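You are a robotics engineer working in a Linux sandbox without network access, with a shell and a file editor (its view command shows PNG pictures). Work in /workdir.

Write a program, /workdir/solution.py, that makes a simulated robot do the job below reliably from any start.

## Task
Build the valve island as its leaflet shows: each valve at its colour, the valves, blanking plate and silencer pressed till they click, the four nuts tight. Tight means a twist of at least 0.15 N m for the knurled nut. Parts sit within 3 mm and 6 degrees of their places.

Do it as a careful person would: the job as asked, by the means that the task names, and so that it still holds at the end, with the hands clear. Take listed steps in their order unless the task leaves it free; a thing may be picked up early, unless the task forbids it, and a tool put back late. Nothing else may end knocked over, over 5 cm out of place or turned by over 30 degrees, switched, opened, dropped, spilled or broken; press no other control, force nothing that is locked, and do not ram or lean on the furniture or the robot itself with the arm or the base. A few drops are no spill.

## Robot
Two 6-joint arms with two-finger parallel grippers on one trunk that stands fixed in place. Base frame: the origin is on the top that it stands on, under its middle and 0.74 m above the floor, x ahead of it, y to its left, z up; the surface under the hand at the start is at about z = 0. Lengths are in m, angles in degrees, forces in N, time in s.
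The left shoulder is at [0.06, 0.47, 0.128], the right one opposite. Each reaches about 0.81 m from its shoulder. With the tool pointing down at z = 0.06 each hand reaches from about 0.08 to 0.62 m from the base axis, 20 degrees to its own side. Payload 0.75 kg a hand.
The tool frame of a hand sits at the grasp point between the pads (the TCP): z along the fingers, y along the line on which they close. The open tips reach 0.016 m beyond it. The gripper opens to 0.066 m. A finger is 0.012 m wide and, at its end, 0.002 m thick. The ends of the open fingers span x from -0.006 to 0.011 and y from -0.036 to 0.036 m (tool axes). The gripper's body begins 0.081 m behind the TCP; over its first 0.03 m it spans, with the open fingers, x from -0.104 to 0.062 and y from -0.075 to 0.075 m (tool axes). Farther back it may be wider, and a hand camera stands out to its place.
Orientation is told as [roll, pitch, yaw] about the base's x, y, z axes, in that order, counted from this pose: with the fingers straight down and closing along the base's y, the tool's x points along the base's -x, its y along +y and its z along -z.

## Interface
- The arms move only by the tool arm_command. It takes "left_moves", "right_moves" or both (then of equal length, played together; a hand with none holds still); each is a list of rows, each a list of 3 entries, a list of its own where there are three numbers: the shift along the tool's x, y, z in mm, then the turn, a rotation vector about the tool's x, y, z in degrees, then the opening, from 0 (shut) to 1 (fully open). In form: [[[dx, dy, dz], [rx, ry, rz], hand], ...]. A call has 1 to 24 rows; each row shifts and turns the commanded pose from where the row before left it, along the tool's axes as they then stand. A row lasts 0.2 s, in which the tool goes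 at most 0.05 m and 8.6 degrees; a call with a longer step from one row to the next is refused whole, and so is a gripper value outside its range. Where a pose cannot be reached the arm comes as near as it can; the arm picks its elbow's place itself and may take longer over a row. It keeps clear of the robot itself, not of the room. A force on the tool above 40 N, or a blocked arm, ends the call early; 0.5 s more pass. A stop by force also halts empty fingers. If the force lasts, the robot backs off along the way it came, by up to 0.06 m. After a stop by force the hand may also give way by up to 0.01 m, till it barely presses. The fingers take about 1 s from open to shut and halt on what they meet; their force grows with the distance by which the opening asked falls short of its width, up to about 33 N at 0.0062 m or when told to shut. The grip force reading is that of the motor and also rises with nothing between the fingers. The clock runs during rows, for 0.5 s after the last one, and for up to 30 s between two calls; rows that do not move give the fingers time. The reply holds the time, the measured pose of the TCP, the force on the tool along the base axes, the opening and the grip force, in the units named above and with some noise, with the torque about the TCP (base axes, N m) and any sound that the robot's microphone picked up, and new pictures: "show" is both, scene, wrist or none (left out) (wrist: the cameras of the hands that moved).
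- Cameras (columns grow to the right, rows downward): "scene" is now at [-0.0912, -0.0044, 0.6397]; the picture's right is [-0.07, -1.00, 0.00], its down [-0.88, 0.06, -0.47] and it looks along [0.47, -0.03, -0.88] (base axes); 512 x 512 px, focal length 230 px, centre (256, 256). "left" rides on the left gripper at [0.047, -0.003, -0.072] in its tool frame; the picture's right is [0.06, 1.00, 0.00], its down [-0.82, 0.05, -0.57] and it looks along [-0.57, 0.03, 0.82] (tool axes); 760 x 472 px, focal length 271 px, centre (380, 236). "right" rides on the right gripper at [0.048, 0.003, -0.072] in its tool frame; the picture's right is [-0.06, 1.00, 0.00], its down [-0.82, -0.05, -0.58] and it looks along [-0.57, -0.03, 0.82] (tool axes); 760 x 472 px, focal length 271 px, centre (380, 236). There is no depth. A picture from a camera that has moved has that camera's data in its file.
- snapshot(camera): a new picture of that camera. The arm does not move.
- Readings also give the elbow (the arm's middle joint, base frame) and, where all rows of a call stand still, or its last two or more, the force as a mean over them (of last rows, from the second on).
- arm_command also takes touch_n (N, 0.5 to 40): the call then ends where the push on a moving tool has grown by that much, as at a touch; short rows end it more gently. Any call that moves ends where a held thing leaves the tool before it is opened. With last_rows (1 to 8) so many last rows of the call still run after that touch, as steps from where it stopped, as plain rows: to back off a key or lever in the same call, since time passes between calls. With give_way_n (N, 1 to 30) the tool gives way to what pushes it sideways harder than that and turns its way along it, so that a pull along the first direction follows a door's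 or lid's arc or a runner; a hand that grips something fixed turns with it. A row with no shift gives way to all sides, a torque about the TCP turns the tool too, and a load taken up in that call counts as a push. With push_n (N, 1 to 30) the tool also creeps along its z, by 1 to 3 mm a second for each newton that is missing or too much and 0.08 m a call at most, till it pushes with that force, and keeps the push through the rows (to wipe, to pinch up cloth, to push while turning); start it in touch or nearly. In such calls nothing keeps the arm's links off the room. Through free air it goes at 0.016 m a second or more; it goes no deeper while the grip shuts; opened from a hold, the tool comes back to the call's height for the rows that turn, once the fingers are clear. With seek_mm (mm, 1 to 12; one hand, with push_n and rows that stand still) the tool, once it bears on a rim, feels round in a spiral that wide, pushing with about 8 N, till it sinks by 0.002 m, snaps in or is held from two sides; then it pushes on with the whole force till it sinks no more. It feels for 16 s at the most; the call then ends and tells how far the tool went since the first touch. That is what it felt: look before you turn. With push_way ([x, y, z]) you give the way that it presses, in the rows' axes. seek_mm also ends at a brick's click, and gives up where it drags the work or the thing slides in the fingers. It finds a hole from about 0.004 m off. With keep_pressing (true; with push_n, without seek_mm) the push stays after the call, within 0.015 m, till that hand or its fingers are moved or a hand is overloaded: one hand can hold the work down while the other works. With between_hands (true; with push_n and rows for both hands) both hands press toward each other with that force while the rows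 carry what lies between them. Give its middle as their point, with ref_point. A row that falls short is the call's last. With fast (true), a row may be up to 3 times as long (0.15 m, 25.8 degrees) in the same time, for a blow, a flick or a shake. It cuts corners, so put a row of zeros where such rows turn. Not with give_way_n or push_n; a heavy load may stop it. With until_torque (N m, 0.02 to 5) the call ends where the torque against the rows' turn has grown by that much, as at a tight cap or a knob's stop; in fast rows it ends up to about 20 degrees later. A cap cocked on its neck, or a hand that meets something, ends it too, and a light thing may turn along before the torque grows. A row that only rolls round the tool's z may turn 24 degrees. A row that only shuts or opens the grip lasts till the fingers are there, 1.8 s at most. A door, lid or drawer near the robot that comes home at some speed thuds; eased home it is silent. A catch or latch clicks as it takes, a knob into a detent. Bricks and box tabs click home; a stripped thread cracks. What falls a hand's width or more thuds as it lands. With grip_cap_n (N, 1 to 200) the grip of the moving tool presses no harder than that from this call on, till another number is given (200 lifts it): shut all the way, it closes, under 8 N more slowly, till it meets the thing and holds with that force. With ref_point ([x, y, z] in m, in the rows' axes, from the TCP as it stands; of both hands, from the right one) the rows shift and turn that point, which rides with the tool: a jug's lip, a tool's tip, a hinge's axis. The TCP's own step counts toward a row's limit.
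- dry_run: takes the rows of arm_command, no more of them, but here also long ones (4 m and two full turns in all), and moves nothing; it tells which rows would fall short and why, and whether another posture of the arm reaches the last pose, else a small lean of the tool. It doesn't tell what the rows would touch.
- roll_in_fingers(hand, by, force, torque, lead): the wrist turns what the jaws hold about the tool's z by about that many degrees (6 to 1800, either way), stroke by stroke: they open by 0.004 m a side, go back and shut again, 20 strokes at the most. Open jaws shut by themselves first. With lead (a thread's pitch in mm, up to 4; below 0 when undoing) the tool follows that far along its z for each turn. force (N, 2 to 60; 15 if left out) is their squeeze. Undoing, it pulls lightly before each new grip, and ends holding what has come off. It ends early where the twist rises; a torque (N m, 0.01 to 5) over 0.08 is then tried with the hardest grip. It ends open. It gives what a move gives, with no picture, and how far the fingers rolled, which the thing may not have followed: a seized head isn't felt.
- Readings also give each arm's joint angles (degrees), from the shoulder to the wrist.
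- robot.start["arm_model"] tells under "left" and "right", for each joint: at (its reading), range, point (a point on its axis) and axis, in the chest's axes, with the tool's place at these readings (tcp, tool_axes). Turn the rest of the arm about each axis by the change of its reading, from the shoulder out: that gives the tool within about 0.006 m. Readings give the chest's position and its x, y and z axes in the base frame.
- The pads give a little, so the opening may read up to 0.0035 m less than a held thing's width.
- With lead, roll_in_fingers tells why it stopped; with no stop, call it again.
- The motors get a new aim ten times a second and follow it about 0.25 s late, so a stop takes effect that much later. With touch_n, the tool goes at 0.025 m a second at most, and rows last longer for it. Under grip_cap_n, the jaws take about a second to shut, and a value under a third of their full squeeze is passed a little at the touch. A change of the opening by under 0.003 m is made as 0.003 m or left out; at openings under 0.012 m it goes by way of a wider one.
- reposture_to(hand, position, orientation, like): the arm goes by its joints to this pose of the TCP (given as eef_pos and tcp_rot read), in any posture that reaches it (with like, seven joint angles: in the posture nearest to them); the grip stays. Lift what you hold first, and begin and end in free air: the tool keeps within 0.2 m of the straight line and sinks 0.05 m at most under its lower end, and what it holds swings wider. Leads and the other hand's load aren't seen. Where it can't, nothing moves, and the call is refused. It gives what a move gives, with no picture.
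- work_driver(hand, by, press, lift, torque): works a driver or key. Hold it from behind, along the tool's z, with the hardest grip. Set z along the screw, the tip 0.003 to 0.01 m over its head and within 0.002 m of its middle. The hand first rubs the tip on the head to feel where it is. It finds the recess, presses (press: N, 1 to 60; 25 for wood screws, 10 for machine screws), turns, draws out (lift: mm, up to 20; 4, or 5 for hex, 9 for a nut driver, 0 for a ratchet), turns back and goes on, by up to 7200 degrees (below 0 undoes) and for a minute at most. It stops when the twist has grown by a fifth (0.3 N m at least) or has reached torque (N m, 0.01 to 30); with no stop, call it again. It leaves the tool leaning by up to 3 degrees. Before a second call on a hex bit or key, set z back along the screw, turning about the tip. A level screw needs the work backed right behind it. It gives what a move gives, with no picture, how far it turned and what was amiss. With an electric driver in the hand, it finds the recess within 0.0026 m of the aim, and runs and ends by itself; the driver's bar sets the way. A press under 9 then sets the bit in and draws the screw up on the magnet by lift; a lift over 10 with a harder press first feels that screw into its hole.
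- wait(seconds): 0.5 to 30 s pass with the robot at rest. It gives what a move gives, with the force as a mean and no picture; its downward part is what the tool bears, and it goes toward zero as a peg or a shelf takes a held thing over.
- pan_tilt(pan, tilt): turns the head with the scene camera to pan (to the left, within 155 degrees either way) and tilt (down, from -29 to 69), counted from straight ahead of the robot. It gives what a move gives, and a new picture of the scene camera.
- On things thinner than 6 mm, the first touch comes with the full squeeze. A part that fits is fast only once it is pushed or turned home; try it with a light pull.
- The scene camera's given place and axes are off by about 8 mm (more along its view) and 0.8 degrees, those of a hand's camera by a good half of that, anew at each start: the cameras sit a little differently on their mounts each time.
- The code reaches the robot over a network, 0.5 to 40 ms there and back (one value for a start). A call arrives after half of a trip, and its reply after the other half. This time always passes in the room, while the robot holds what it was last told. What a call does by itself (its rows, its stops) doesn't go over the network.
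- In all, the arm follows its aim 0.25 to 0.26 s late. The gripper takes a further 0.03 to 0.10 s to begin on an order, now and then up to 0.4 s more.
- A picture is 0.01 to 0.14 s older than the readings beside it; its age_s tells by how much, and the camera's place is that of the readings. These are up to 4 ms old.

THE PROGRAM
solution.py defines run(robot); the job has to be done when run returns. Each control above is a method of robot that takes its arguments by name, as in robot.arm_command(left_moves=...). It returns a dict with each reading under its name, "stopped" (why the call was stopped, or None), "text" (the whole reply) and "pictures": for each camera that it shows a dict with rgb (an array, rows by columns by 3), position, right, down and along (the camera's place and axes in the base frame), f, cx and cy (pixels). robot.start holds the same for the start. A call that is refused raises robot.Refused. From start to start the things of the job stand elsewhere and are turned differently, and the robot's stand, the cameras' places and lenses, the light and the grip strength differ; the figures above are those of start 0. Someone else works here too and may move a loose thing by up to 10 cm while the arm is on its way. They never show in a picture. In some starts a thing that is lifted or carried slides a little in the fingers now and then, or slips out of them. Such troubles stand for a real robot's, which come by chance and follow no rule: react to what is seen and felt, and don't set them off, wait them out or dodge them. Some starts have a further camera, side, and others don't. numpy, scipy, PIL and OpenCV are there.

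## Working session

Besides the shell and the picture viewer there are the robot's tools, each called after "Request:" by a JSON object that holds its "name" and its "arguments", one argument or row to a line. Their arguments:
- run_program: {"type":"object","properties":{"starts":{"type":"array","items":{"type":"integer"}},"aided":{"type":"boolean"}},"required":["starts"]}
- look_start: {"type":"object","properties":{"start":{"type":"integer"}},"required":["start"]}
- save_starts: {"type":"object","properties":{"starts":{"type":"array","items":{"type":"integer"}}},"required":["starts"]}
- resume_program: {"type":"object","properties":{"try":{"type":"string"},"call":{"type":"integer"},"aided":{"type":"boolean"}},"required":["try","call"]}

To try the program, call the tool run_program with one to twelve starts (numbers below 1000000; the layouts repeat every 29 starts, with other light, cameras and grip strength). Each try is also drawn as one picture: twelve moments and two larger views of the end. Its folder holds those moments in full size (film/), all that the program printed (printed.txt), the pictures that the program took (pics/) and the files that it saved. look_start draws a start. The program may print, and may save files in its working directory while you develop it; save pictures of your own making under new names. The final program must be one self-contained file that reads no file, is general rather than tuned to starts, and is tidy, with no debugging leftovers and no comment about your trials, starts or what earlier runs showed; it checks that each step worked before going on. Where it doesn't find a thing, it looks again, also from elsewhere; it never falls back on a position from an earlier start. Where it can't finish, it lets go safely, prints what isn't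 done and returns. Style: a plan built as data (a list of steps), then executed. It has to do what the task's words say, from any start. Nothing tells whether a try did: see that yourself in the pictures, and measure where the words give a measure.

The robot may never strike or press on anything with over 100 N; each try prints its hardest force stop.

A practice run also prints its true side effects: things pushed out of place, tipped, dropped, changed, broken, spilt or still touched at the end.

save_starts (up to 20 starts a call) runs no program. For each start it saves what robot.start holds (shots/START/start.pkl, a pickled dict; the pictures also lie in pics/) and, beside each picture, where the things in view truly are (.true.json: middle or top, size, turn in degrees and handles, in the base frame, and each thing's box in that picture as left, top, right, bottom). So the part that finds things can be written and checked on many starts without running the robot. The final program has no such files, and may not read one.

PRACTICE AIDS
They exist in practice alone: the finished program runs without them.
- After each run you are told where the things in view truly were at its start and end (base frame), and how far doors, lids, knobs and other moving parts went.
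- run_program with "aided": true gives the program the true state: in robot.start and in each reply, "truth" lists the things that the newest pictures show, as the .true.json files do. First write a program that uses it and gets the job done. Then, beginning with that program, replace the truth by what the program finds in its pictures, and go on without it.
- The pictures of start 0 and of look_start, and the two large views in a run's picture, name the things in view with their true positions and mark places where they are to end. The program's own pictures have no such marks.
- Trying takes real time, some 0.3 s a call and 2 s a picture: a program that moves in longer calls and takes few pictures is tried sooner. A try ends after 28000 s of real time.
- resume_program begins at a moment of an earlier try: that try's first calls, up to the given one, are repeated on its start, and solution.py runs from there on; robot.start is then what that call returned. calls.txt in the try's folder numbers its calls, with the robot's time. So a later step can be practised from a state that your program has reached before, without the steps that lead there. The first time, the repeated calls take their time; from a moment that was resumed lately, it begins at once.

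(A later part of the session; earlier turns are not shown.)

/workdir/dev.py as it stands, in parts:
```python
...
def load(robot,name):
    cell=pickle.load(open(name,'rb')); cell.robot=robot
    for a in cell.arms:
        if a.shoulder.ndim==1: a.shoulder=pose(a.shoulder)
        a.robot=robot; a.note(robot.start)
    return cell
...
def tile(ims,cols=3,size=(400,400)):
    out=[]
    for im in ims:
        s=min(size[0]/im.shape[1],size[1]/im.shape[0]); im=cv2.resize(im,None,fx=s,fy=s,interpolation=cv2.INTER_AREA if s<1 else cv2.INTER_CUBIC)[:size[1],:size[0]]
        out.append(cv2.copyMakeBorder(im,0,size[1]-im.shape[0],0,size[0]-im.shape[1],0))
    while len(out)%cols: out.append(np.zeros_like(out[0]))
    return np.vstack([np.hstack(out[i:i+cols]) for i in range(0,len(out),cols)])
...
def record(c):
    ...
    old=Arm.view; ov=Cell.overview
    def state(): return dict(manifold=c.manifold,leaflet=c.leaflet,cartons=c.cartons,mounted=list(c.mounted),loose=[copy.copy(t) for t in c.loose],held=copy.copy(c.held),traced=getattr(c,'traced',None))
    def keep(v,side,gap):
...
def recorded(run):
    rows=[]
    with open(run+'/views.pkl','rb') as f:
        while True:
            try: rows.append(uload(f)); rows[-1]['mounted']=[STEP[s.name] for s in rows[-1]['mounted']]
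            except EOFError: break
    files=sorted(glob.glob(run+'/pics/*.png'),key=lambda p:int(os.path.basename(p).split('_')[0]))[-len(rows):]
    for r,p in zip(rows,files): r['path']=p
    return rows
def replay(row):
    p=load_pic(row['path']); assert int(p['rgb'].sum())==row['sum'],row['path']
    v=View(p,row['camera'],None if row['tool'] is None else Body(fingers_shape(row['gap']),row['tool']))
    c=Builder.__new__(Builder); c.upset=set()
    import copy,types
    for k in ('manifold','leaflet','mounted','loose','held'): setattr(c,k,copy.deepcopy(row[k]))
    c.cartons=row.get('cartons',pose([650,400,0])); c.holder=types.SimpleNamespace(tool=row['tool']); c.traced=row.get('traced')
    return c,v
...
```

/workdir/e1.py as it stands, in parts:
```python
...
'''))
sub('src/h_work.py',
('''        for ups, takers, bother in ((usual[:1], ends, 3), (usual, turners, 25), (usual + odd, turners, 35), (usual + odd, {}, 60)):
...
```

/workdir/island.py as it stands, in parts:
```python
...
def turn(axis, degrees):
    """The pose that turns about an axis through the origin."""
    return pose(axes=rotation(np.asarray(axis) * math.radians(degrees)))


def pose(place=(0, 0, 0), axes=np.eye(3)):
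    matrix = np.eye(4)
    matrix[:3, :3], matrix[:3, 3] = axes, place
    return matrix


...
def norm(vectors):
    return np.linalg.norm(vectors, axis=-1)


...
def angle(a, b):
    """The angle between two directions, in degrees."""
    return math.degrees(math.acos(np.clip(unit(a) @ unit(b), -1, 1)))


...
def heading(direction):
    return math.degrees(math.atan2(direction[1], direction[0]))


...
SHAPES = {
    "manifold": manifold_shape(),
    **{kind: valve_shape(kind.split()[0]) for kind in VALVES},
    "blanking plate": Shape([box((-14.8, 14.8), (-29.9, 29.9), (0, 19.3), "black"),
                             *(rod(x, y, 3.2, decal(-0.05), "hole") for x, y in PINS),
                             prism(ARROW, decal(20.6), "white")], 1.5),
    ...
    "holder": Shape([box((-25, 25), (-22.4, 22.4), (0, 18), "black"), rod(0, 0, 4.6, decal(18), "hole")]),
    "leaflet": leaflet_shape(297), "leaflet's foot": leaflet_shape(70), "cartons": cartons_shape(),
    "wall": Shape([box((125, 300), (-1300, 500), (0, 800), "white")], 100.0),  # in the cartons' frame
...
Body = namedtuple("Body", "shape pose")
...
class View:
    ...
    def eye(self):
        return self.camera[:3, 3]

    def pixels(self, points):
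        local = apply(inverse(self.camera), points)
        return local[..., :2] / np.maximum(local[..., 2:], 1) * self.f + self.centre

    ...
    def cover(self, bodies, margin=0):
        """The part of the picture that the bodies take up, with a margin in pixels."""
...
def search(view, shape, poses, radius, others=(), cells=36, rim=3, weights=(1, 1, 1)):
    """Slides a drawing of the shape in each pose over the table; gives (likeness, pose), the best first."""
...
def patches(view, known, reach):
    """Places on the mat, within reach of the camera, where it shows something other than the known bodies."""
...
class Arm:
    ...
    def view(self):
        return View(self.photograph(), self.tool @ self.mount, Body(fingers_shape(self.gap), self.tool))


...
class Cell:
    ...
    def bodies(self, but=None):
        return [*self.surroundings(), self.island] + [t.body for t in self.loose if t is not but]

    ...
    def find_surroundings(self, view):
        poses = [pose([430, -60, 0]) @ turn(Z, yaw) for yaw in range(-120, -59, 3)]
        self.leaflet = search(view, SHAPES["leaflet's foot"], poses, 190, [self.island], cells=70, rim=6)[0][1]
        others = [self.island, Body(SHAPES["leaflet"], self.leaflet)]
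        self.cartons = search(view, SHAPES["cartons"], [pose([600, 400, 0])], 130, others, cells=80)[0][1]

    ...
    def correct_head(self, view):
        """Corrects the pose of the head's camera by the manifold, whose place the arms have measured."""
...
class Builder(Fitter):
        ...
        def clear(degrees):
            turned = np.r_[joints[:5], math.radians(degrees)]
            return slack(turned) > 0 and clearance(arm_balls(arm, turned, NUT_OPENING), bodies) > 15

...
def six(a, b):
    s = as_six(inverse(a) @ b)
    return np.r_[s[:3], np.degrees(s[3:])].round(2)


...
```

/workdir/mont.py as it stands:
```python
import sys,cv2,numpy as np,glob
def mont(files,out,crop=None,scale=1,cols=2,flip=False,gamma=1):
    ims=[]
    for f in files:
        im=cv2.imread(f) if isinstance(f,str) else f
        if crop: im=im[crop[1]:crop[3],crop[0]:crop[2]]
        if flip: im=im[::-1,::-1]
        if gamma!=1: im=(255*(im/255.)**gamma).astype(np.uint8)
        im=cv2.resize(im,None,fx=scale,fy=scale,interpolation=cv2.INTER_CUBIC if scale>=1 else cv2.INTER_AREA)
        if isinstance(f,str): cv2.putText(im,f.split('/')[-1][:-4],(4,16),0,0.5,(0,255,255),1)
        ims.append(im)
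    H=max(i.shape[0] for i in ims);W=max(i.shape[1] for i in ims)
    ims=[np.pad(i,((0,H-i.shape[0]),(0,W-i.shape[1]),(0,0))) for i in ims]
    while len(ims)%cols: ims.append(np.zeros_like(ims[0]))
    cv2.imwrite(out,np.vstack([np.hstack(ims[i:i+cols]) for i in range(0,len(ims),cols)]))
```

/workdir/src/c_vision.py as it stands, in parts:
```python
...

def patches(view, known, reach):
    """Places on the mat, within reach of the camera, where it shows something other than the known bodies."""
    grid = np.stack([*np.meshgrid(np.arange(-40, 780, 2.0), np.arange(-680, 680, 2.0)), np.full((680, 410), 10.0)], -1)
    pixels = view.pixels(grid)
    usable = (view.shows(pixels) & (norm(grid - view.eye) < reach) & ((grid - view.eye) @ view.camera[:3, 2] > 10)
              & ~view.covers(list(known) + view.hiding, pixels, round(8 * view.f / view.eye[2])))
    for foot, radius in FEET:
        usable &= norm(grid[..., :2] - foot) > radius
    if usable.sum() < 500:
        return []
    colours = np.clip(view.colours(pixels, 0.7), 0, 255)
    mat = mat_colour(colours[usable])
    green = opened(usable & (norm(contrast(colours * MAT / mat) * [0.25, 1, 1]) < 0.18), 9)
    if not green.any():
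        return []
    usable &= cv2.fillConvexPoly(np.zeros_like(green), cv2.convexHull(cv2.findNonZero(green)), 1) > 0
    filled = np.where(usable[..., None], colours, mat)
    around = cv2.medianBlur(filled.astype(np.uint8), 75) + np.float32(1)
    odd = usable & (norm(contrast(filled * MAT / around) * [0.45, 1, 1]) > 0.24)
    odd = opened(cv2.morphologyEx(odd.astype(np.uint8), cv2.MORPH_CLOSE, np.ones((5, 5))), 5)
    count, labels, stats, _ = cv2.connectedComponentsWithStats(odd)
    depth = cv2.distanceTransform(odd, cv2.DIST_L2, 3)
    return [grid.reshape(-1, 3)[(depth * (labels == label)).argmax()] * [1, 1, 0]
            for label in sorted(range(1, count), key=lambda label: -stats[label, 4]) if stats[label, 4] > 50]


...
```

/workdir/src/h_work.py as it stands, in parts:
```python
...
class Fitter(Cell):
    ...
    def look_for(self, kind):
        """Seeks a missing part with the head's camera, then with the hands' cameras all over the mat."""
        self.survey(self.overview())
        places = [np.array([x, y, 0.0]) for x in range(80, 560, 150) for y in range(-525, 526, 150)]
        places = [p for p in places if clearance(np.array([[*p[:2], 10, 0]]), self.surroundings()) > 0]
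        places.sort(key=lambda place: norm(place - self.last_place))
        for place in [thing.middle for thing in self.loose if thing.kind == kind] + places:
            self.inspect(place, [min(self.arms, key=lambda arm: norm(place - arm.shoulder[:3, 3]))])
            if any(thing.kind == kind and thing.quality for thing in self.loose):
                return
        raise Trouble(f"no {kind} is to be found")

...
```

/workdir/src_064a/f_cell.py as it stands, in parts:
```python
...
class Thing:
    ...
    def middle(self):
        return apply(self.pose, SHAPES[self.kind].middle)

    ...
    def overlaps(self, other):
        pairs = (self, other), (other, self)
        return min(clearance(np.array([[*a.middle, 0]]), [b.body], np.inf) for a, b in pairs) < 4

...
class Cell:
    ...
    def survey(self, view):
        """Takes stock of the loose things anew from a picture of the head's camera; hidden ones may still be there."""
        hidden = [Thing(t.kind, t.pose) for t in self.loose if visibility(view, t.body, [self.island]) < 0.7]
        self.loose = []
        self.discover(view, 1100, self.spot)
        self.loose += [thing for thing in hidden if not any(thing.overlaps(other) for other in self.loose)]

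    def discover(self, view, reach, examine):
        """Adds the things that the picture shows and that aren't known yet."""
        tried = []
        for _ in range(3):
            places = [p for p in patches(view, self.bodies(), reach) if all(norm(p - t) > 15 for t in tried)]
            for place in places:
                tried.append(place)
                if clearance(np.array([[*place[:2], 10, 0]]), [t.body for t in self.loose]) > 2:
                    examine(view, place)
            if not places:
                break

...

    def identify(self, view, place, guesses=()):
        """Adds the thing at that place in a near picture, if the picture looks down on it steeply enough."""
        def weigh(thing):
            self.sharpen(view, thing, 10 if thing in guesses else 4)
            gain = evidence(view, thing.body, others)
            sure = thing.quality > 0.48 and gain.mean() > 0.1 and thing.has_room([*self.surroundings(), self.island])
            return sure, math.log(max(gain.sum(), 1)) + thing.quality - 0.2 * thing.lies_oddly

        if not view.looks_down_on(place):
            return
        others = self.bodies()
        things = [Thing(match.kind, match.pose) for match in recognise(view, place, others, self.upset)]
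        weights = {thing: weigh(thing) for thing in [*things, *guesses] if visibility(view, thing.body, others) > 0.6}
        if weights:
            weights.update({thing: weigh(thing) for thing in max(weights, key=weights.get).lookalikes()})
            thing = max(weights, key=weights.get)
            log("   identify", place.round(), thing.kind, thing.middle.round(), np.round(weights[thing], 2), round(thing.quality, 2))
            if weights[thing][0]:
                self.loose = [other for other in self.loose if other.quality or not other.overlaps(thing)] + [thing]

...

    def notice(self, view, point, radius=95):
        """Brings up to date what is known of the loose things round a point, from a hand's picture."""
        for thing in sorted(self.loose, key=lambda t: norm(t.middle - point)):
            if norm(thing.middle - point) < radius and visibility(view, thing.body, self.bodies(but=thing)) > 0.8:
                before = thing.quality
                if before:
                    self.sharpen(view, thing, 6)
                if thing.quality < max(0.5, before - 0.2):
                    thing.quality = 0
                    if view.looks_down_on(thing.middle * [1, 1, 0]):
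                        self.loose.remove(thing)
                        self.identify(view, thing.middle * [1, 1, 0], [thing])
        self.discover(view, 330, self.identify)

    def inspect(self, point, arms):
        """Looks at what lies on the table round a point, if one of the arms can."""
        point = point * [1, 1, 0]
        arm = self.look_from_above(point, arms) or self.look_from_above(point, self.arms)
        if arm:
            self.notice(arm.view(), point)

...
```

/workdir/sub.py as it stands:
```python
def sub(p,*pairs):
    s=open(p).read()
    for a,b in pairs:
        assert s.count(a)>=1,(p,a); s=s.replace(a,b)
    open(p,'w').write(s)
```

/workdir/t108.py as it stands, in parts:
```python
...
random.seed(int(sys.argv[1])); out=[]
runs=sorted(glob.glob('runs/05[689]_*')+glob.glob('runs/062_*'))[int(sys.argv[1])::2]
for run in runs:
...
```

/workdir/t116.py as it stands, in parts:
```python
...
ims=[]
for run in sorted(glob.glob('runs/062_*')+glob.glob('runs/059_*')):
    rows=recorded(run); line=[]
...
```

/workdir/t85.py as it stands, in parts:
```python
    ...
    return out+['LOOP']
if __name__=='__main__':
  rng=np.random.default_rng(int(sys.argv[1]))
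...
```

View /workdir/runs/064_start117/film.png

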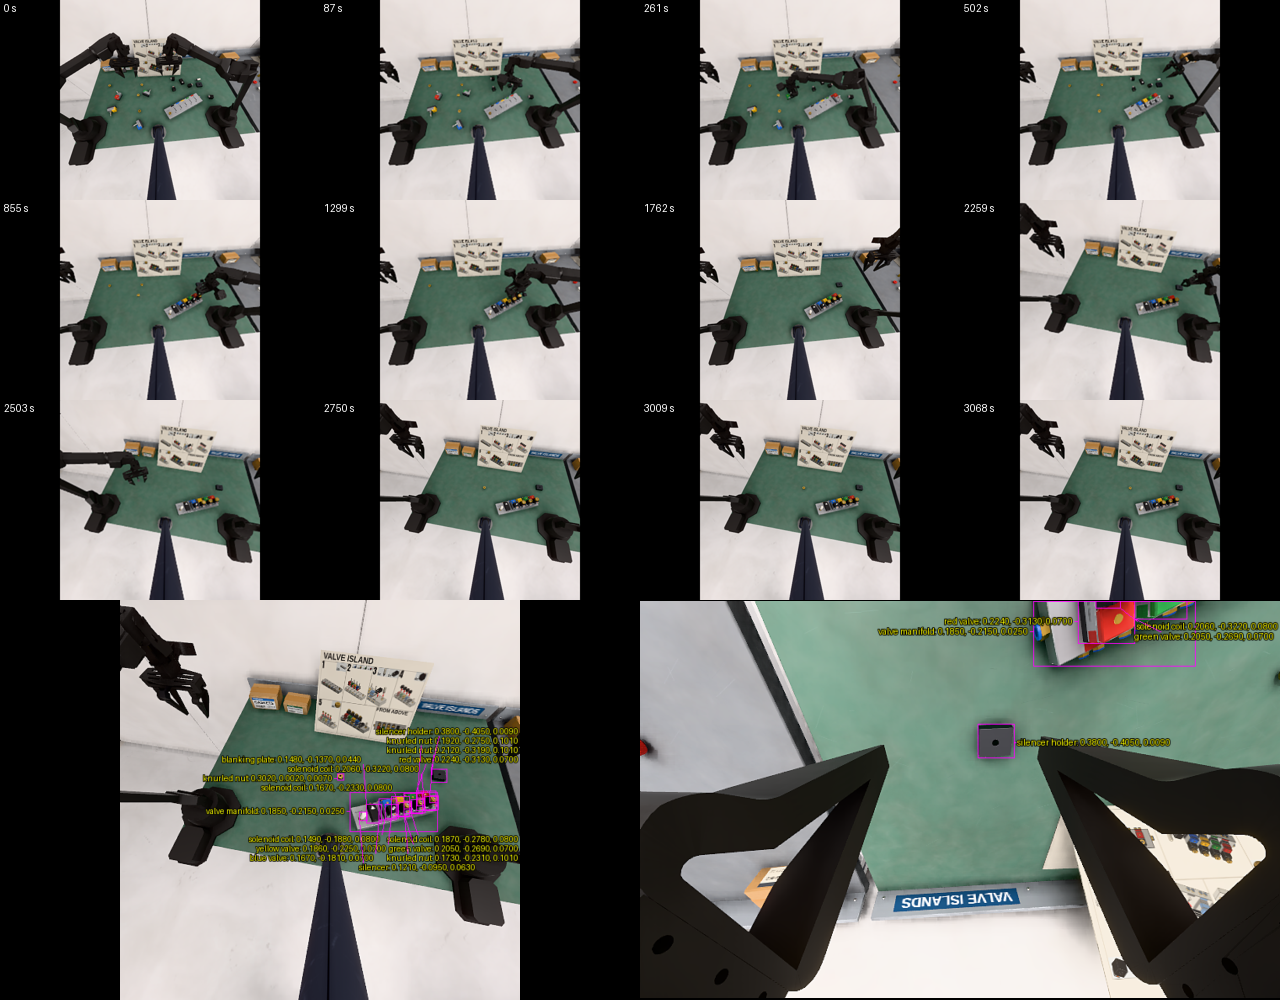

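```bash
cd /workdir && grep gauge runs/064_start117/out.txt | head -12; python - <<'E'
from dev import *
rows=recorded('runs/064_start117')
for i in list(range(44,70))+list(range(88,96)):
    r=rows[i]; print(i,r['side'],r['camera'][:3,3].round(), end=' | ')
print(rows[93]['cartons'][:3,3], rows[93]['leaflet'][:3,3])
E
grep -n "1 [0-9.]* s\|wait" runs/064_start117/calls.txt | head
```

```text
gauge left [-69.  24.  68. -23.  70.  -6.] 0.73 504
gauge left [ -79.   29.   63.   -7.   70. -166.] 0.85 205
gauge left [ -80.   41.   41.   -4.   88. -110.] 0.71 359
gauge left [-66.  50.  30. -29.  85. -75.] 0.69 476
gauge left [-82.  40.  37.  -0.  89. -12.] 0.77 538
gauge left [-79.  37.  50.  -1.  58.  74.] 0.74 563
gauge left [-63.  43.  42. -34.  88.  77.] 0.78 496
gauge left [-72.  12.  92. -22.  48. 104.] 0.74 496
gauge left [-70.  30.  60. -23.  77. 152.] 0.83 232
gauge left [-83.  45.  32.   4.  84. 160.] 0.78 297
gauge left [-69.  24.  68. -23.  70.  -6.] 0.77 520
gauge left [ -79.   28.   63.   -7.   70. -166.] 0.85 219
44 scene [-97.  11. 635.] | 45 right [ 209. -113.  201.] | 46 right [342. -96. 199.] | 47 left [208. 108. 195.] | 48 left [345.  89. 195.] | 49 right [ 193. -245.  199.] | 50 right [ 36. -74. 199.] | 51 right [ 361. -220.  202.] | 52 left [ 65.  93. 200.] | 53 right [  80. -267.  199.] | 54 left [207. 256. 196.] | 55 left [343. 240. 198.] | 56 left [ 72. 263. 198.] | 57 right [ 195. -353.  201.] | 58 right [ 366. -370.  203.] | 59 left [494. 219. 198.] | 60 left [192. 370. 195.] | 61 right [ 519. -387.  205.] | 62 left [343. 390. 197.] | 63 right [ 194. -503.  202.] | 64 left [493. 370. 198.] | 65 right [ 337. -524.  204.] | 66 right [ 487. -525.  200.] | 67 left [200. 500. 199.] | 68 left [352. 501. 197.] | 69 left [499. 500. 196.] | 88 left [523. 261.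 197.] | 89 left [223. 413. 193.] | 90 right [ 509. -340.  199.] | 91 left [367. 340. 196.] | 92 right [ 207. -561.  199.] | 93 left [521. 415. 198.] | 94 left [553. 376. 138.] | 95 left [521. 380. 112.] | [643.27 356.32   0.  ] [530.44 -57.46   0.  ]
1:1 0.7 s reposture_to
11:11 24.0 s snapshot
21:21 41.8 s snapshot
31:31 62.8 s snapshot
41:41 91.7 s arm_command
51:51 120.6 s arm_command
61:61 143.9 s reposture_to
71:71 160.1 s reposture_to
81:81 182.7 s arm_command
91:91 193.6 s reposture_to
```

```bash
cd /workdir && python - <<'E'
from dev import *
rows=recorded('runs/064_start117')
ims=[]
for i in (59,64,69,88,93):
    c,v=replay(rows[i]); c.upset={'nut'}
    print(i,c.cartons[:3,3].round(),round(heading(c.cartons[:3,0]),1),[p.round() for p in patches(v,c.bodies(),330)], v.pixels(np.array([636,376,11.])).round(), round(angle(v.eye-[636,376,0],Z)))
    im=np.ascontiguousarray((255*(v.rgb[...,::-1]/255.)**.75).astype(np.uint8))
    m=v.cover(c.bodies()+v.hiding,round(8*v.f/v.eye[2])); cs,_=cv2.findContours(m,cv2.RETR_LIST,cv2.CHAIN_APPROX_NONE); cv2.drawContours(im,cs,-1,(255,0,255),1)
    cv2.circle(im,tuple(v.pixels(np.array([636,376,11.])).round().astype(int)),18,(0,0,255),1)
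    cv2.putText(im,str(i),(5,30),0,1,(0,255,255),2); ims.append(im)
cv2.imwrite('v/a.png',tile(ims,2,(760,472)))
E
```

```text
59 [642. 346.   0.] 0.0 [] [544. 253.] 47
64 [644. 355.   0.] -0.2 [] [375. 248.] 36
69 [641. 351.   0.] -0.5 [array([628., 376.,   0.])] [103. 132.] 43
88 [640. 351.   0.] -0.1 [] [ 731. -350.] 39
93 [643. 356.   0.] -0.1 [array([628., 372.,   0.])] [547. 131.] 32
```

View /workdir/v/a.png

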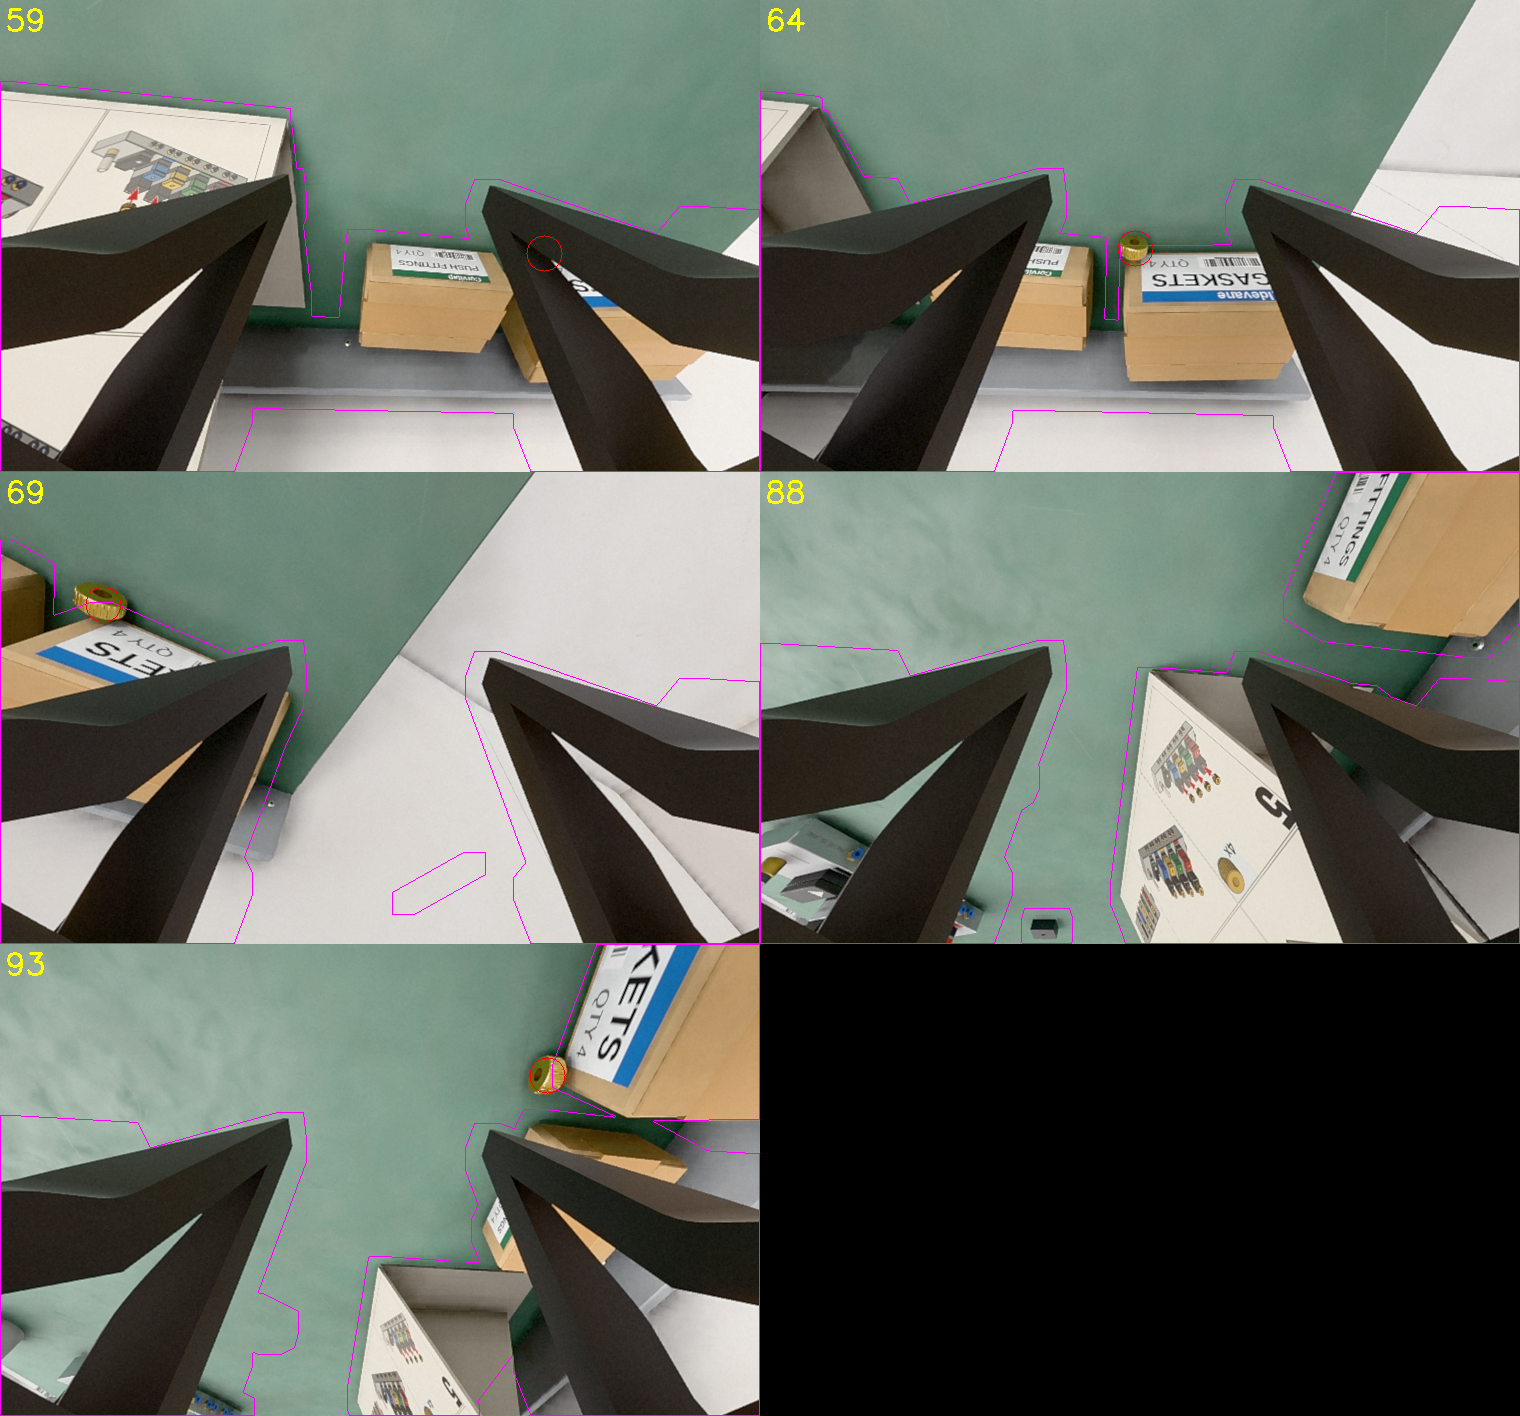

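```bash
cd /workdir && python - <<'E'
from sub import sub
sub('src/c_vision.py',('''def patches(view, known, reach):
    """Places on the mat, within reach of the camera, where it shows something other than the known bodies."""
''','''def patches(view, known, reach, fine):
    """Places on the mat, within reach of the camera, where it shows something other than the known bodies.

    A fine search also gives small ones close beside those.
    """
    margin, narrowest, smallest = (4, 3, 25) if fine else (8, 5, 50)
'''),("""pixels, round(8 * view.f / view.eye[2])))""","""pixels, round(margin * view.f / view.eye[2])))"""),
("np.ones((5, 5))), 5)","np.ones((5, 5))), narrowest)"),("if stats[label, 4] > 50]","if stats[label, 4] > smallest]"))
sub('src/f_cell.py',("self.discover(view, 1100, self.spot)","self.discover(view, 1100, self.spot, False)"),
("def discover(self, view, reach, examine):","def discover(self, view, reach, examine, fine):"),
("patches(view, self.bodies(), reach)","patches(view, self.bodies(), reach, fine)"),
("self.discover(view, 330, self.identify)","self.discover(view, 330, self.identify, bool(self.upset))"))
E
sh build.sh; cat > t120.py <<'E'
from dev import *
I.log=lambda *a:print(*a) if 'identify' in a[0] else None
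rows=recorded('runs/064_start117')
for i in (59,64,69,93):
    c,v=replay(rows[i]); c.upset={'nut'}; c.loose=[]; t=time.time()
    c.notice(v,np.array([600,370,0.])); print(i,[(t.kind,t.middle.round()) for t in c.loose],round(time.time()-t,1))
E
python t120.py
cat > t121.py <<'E'
from dev import *
import copy
hits=[]
I.log=lambda *a:hits.append(a) if 'identify' in a[0] else None
tot=[0,0,0,0,0]
for run in sys.argv[1:]:
    rows=recorded('runs/'+run); logs=open('runs/'+run+'/out.txt').read()
    idx=[i for i,r in enumerate(rows) if i>24 and r['side']!='scene' and r['gap']>60 and r['held'] is None and r['camera'][2,3]>120][::3]
    for i in idx:
        res=[]
        for fine in (False,True):
            c,v=replay(rows[i]); c.upset={'nut'}
            if 'cartons' not in rows[i]:
                c.find_surroundings(replay([r for r in rows if r['side']=='scene'][1])[1]) if not hasattr(I,'_c') or I._c[0]!=run else None
                if not hasattr(I,'_c') or I._c[0]!=run: I._c=(run,c.cartons)
                c.cartons=I._c[1]; c.leaflet=rows[i]['leaflet']
            n0=list(c.loose); hits.clear(); c.discover(v,330,c.identify,fine)
            res.append((len(hits),[(t.kind,tuple(t.middle.round()),round(t.quality,2)) for t in c.loose if t not in n0]))
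        tot[0]+=1; tot[1]+=res[0][0]; tot[2]+=res[1][0]; tot[3]+=len(res[0][1]); tot[4]+=len(res[1][1])
        if res[0][1]!=res[1][1]: print(run,i,res,flush=True)
    print(run,tot,flush=True)
E
(timeout 500 python t121.py 062_start107 062_start108 062_start109 > o1.txt 2>&1 &) ; timeout 500 python t121.py 062_start110 062_start111 062_start112 > o2.txt 2>&1; sleep 20; cat o1.txt o2.txt | sed 's/np.float64//g'
```

```text
   identify [626. 166.   0.] nut [642. 155.  11.] [0.   3.66] 0.58
   identify [544. 164.   0.] coil [552. 154.  14.] [0.   6.16] 0.29
59 [] 3.0
   identify [630. 370.   0.] nut [636. 375.  11.] [1.   6.14] 0.87
   identify [554. 172.   0.] holder [567. 151.   9.] [0.   7.82] 0.18
64 [('nut', array([636., 375.,  11.]))] 3.2
   identify [630. 376.   0.] nut [636. 375.  11.] [1.  7.2] 0.78
   identify [670. 526.   0.] yellow valve [643. 566.  36.] [0.   6.88] 0.13
69 [('nut', array([636., 375.,  11.]))] 3.0
   identify [630. 374.   0.] nut [636. 376.  11.] [1.   6.76] 0.82
   identify [630. 426.   0.] coil [644. 401.  14.] [0.   3.73] 0.26
   identify [632. 394.   0.] coil [637. 404.  14.] [0.   0.32] 0.32
93 [('nut', array([636., 376.,  11.]))] 4.3
062_start107 106 [(1, [('silencer', ((678.0), (260.0), (9.0)), (0.62))]), (3, [('silencer', ((678.0), (260.0), (9.0)), (0.62)), ('nut', ((651.0), (433.0), (11.0)), (0.76))])]
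062_start107 [11, 2, 9, 1, 2]
062_start108 [20, 3, 16, 1, 2]
062_start109 [33, 15, 37, 1, 2]
062_start110 95 [(0, []), (1, [('nut', ((299.0), (407.0), (7.0)), (0.98))])]
062_start110 [13, 3, 14, 0, 1]
062_start111 127 [(0, []), (3, [('red valve', ((462.0), (212.0), (36.0)), (0.51))])]
062_start111 [28, 9, 35, 0, 2]
062_start112 74 [(0, []), (3, [('coil', ((444.0), (-524.0), (14.0)), (0.89)), ('coil', ((446.0), (-533.0), (14.0)), (0.55))])]
062_start112 [39, 10, 49, 0, 4]
```

```bash
cd /workdir && python - <<'E'
from sub import sub
sub('src/f_cell.py',
("self.discover(view, 330, self.identify, bool(self.upset))","self.discover(view, 330, self.identify, fine)"),
("def notice(self, view, point, radius=95):","def notice(self, view, point, fine=False):"),
("if norm(thing.middle - point) < radius and visibility","if norm(thing.middle - point) < 95 and visibility"),
("def inspect(self, point, arms):","def inspect(self, point, arms, fine=False):"),
("self.notice(arm.view(), point)","self.notice(arm.view(), point, fine)"),
("""            if weights[thing][0]:
""","""            if weights[thing][0] and not any(other.quality and other.overlaps(thing) for other in self.loose):
"""))
sub('src/h_work.py',
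("for x in range(80, 560, 150) for y","for x in range(70, 640, 140) for y"),
("""            self.inspect(place, [min(self.arms, key=lambda arm: norm(place - arm.shoulder[:3, 3]))])
""","""            self.inspect(place, [min(self.arms, key=lambda arm: norm(place - arm.shoulder[:3, 3]))], fine=True)
"""))
E
sh build.sh; grep -n "notice(" src/*.py; sed -i 's/c.notice(v,np.array(\[600,370,0.\]))/c.notice(v,np.array([600,370,0.]),True)/' t120.py; cat >> t120.py <<'E'
ims=[]
for run,i in (('062_start107',106),('062_start111',127),('062_start112',74)):
    rows=recorded('runs/'+run)
    c,v=replay(rows[i]); c.upset={'nut'}
    c.find_surroundings(replay([r for r in rows if r['side']=='scene'][1])[1]); c.leaflet=rows[i]['leaflet']; n0=list(c.loose); c0=c.cartons; l0=c.leaflet
    c.notice(v,np.array([0,0,1000.]),True); print(run,i,[(t.kind,t.middle.round()) for t in c.loose if t not in n0],six(c0,c.cartons),six(l0,c.leaflet))
    im=np.ascontiguousarray((255*(v.rgb[...,::-1]/255.)**.75).astype(np.uint8))
    m=v.cover(c.bodies()+v.hiding,0); cs,_=cv2.findContours(m,cv2.RETR_LIST,cv2.CHAIN_APPROX_NONE); cv2.drawContours(im,cs,-1,(255,0,255),1)
    for t in c.loose:
        if t not in n0: cv2.circle(im,tuple(v.pixels(t.middle).round().astype(int)),18,(0,0,255),1)
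    ims.append(im)
cv2.imwrite('v/a.png',tile(ims,2,(760,472)))
E
python t120.py | grep -v identify
```

```text
src/f_cell.py:273:    def notice(self, view, point, fine=False):
src/f_cell.py:296:            self.notice(arm.view(), point, fine)
src/h_work.py:88:        self.notice(way.arm.view(), thing.middle)
59 [] 3.1
64 [('nut', array([636., 375.,  11.]))] 3.1
69 [('nut', array([636., 375.,  11.]))] 3.2
93 [('nut', array([636., 376.,  11.]))] 4.6
062_start107 106 [('silencer', array([678., 260.,   9.]))] [-9.38  3.3   0.    0.    0.    0.24] [0. 0. 0. 0. 0. 0.]
062_start111 127 [('red valve', array([462., 212.,  36.]))] [0. 0. 0. 0. 0. 0.] [0. 0. 0. 0. 0. 0.]
062_start112 74 [('coil', array([ 444., -524.,   14.]))] [0. 0. 0. 0. 0. 0.] [0. 0. 0. 0. 0. 0.]
```

View /workdir/v/a.png

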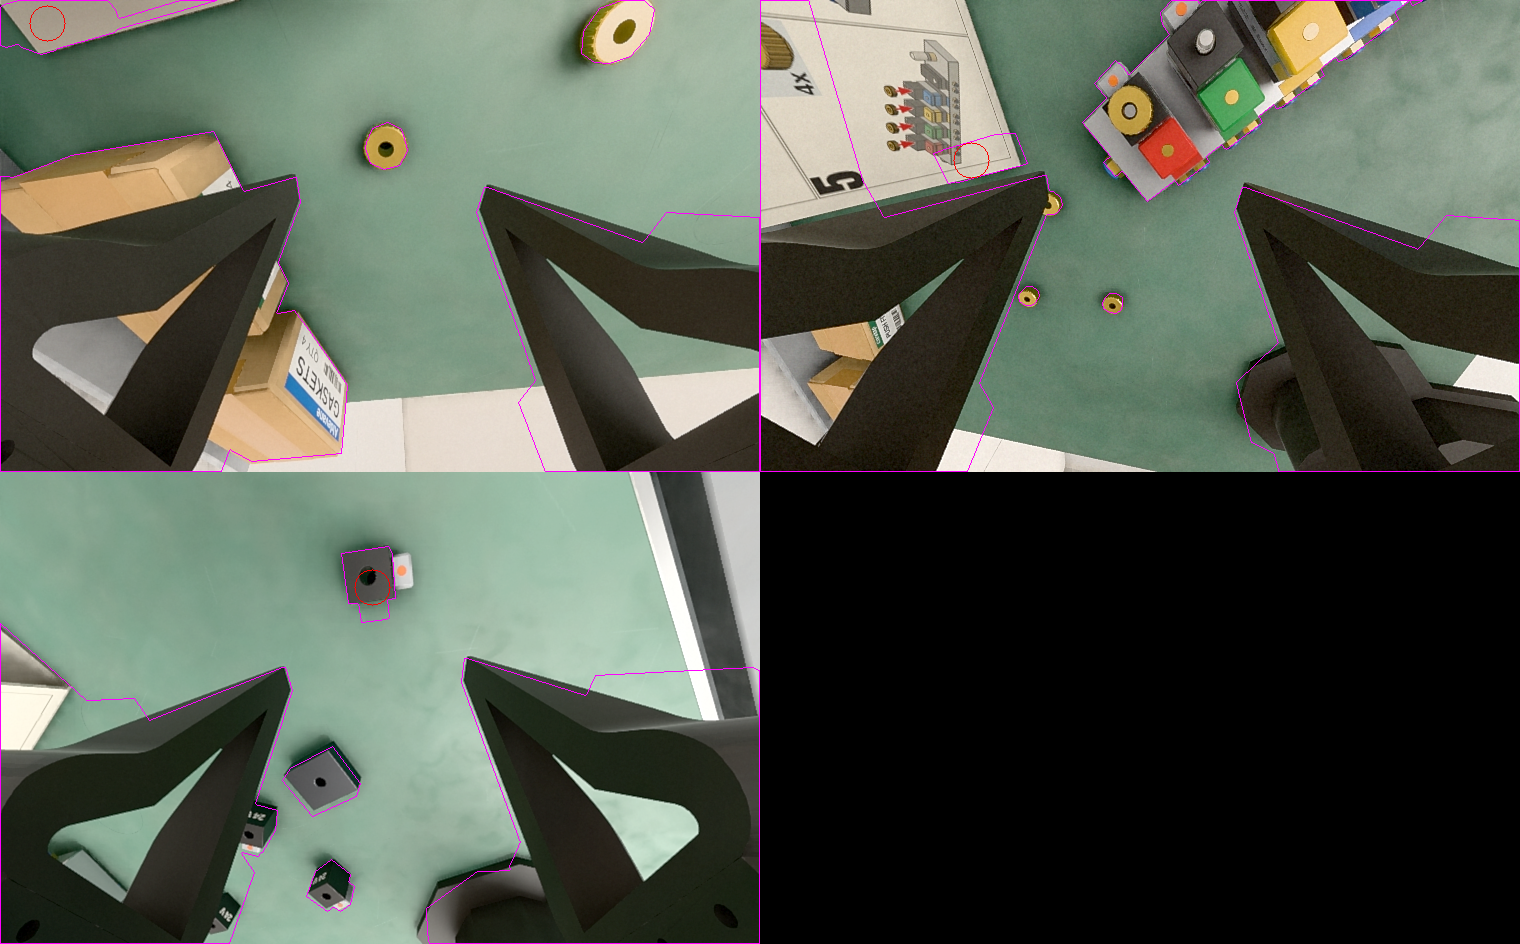

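```bash
cd /workdir && ls runs/062_start111 | head -40; ls shots | tr '\n' ' '; python - <<'E'
import json,glob
f=sorted(glob.glob('/workdir/shots/0/pics/*.true.json'))
print(f)
for t in json.load(open([x for x in f if 'scene' in x][0])):
    if 'leaflet' in t['name']: print(t)
E
```

```text
blanking_plate.pkl
blue_coil.pkl
blue_nut.pkl
blue_valve.pkl
calls.txt
film
film.png
green_coil.pkl
green_nut.pkl
green_valve.pkl
out.txt
pics
printed.txt
ready.pkl
red_coil.pkl
red_nut.pkl
red_valve.pkl
silencer.pkl
solution.py
views.pkl
yellow_coil.pkl
yellow_nut.pkl
yellow_valve.pkl
0 1 10 11 12 13 14 15 16 17 18 19 2 20 21 22 23 24 25 26 27 28 3 4 5 6 7 8 9 ['/workdir/shots/0/pics/000_left.true.json', '/workdir/shots/0/pics/000_right.true.json', '/workdir/shots/0/pics/000_scene.true.json']Traceback (most recent call last):
  File "<stdin>", line 5, in <module>
TypeError: string indices must be integers, not 'str'
```

```bash
cd /workdir && cat > t122.py <<'E'
from dev import *
def truth(n):
    j=json.load(open(f'shots/{n%29}/pics/000_scene.true.json')); j=j['things'] if 'things' in j else j
    if isinstance(j,dict): j=[v for v in j.values() if isinstance(v,list)][0]
    return [t for t in j if 'leaflet' in t['name']][0]
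if __name__=='__main__':
  for run in sorted(glob.glob('runs/05[689]_*')+glob.glob('runs/062_*')):
    if not os.path.exists(run+'/views.pkl'): continue
    rows=recorded(run); n=int(run.split('start')[1]); t=truth(n)
    sc=[r for r in rows if r['side']=='scene']; c,v=replay(sc[1]); 
    L=rows[30]['leaflet']; T=pose(np.array(t['centre'])*1000*[1,1,0])@turn(Z,t['yaw'])
    print(run[5:],n%29,(np.array(t['centre'])*1000).round(),t['yaw'],six(T,L)[[0,1,5]].round())
E
python t122.py
```

```text
056_start79 21 [ 621. -111.  133.] -92.0 [   2. -106.   -1.]
056_start81 23 [627. -26. 133.] -87.0 [ -8. -99.  -3.]
056_start85 27 [615. -50. 133.] -83.0 [ 11. -95.  -1.]
056_start86 28 [ 622. -172.  133.] -85.0 [  -5. -107.   -2.]
056_start87 0 [ 601. -124.  133.] -104.0 [  2. -94.  -1.]
056_start88 1 [627. -54. 133.] -92.0 [  3. -99.   2.]
056_start89 2 [ 635. -136.  133.] -88.0 [  -0. -107.   -2.]
056_start90 3 [ 600. -148.  133.] -86.0 [  -4. -103.   -1.]
058_start91 4 [622. -79. 133.] -80.0 [-11. -94.  -1.]
058_start92 5 [628.   5. 133.] -83.0 [  -3. -107.   -1.]Traceback (most recent call last):
  File "/workdir/t122.py", line 9, in <module>
    rows=recorded(run); n=int(run.split('start')[1]); t=truth(n)
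                                                        ~~~~~^^^
  File "/workdir/t122.py", line 5, in truth
    return [t for t in j if 'leaflet' in t['name']][0]
           ~~~~~~~~~~~~~~~~~~~~~~~~~~~~~~~~~~~~~~~~^^^
IndexError: list index out of range
```

```bash
cd /workdir && python - <<'E'
import re
s=open('t122.py').read()
s=s.replace("    return [t for t in j if 'leaflet' in t['name']][0]","""    for side in('scene','left','right'):
        j=json.load(open(f'shots/{n%29}/pics/000_{side}.true.json')); j=[v for v in j.values() if isinstance(v,list)][0]
        for t in j:
            if 'leaflet' in t['name']: return t""").replace("    sc=[r","    if not t: print(run,'no truth'); continue\n    sc=[r")
open('t122.py','w').write(s)
E
python t122.py | tail -n +11
```

```text
runs/058_start93 no truth
058_start94 7 [ 587. -127.  133.] -79.0 [-12. -95.  -2.]
058_start95 8 [604. -48. 133.] -95.0 [  -4. -101.   -1.]
058_start96 9 [621. -30. 133.] -100.0 [   5. -100.    1.]
runs/058_start97 no truth
058_start98 11 [585. -47. 133.] -90.0 [   7. -106.    0.]
059_start100 13 [ 636. -131.  133.] -84.0 [ -2. -97.   0.]
059_start101 14 [ 622. -185.  133.] -84.0 [  -1. -101.    0.]
runs/059_start102 no truth
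059_start103 16 [567. -56. 133.] -97.0 [  3. -95.   1.]
059_start104 17 [588. -30. 133.] -87.0 [  -6. -103.   -3.]
runs/059_start105 no truth
runs/059_start106 no truth
runs/059_start99 no truth
runs/062_start107 no truth
062_start108 21 [ 621. -111.  133.] -92.0 [   2. -106.   -1.]
062_start109 22 [518.  28. 133.] -95.0 [ -1. -95.  -1.]
062_start110 23 [627. -26. 133.] -87.0 [  -8. -105.   -3.]
062_start111 24 [580.  35. 133.] -76.0 [-39.  56. -17.]
062_start112 25 [580. -28. 133.] -82.0 [  -7. -101.   -2.]
runs/062_start113 no truth
062_start114 27 [615. -50. 133.] -83.0 [   3. -107.   -1.]
```

```bash
cd /workdir && cat > t123.py <<'E'
from dev import *
ims=[]
def outl(v,bodies,col,im):
    m=v.cover(bodies,0); cs,_=cv2.findContours(m,cv2.RETR_LIST,cv2.CHAIN_APPROX_NONE); cv2.drawContours(im,[c*2 for c in cs],-1,col,1)
for run in ('062_start111','062_start109'):
    rows=recorded('runs/'+run); sc=[r for r in rows if r['side']=='scene']
    c,v=replay(sc[1]); c.manifold=rows[30]['manifold']; c.head_error=np.eye(4); c.correct_head(v)
    poses = [pose([430, -60, 0]) @ turn(Z, yaw) for yaw in range(-120, -59, 3)]
    res=search(v, SHAPES["leaflet's foot"], poses, 190, [c.island], cells=70, rim=6)
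    for l,w in res[:8]: print(run,round(l,3),w[:2,3].round(),round(heading(w[:3,0])))
    im=cv2.resize(np.ascontiguousarray(v.rgb[...,::-1]),None,fx=2,fy=2,interpolation=cv2.INTER_CUBIC)
    outl(v,[Body(SHAPES['leaflet'],res[0][1])],(255,0,255),im); ims.append(im[:700,100:900])
cv2.imwrite('v/a.png',np.hstack(ims))
E
python t123.py
```

```text
062_start111 0.751 [625.  86.] -93
062_start111 0.744 [625.  80.] -90
062_start111 0.734 [625.  93.] -96
062_start111 0.732 [479.  19.] -78
062_start111 0.73 [625.  19.] -87
062_start111 0.726 [479.  13.] -75
062_start111 0.717 [479.  19.] -81
062_start111 0.716 [625.  19.] -84
062_start109 0.729 [424.  38.] -96
062_start109 0.722 [558.  13.] -105
062_start109 0.722 [558.  13.] -102
062_start109 0.721 [424.  32.] -93
062_start109 0.717 [564.   7.] -99
062_start109 0.714 [558.  13.] -108
062_start109 0.709 [564.   1.] -90
062_start109 0.702 [558.   7.] -111
```

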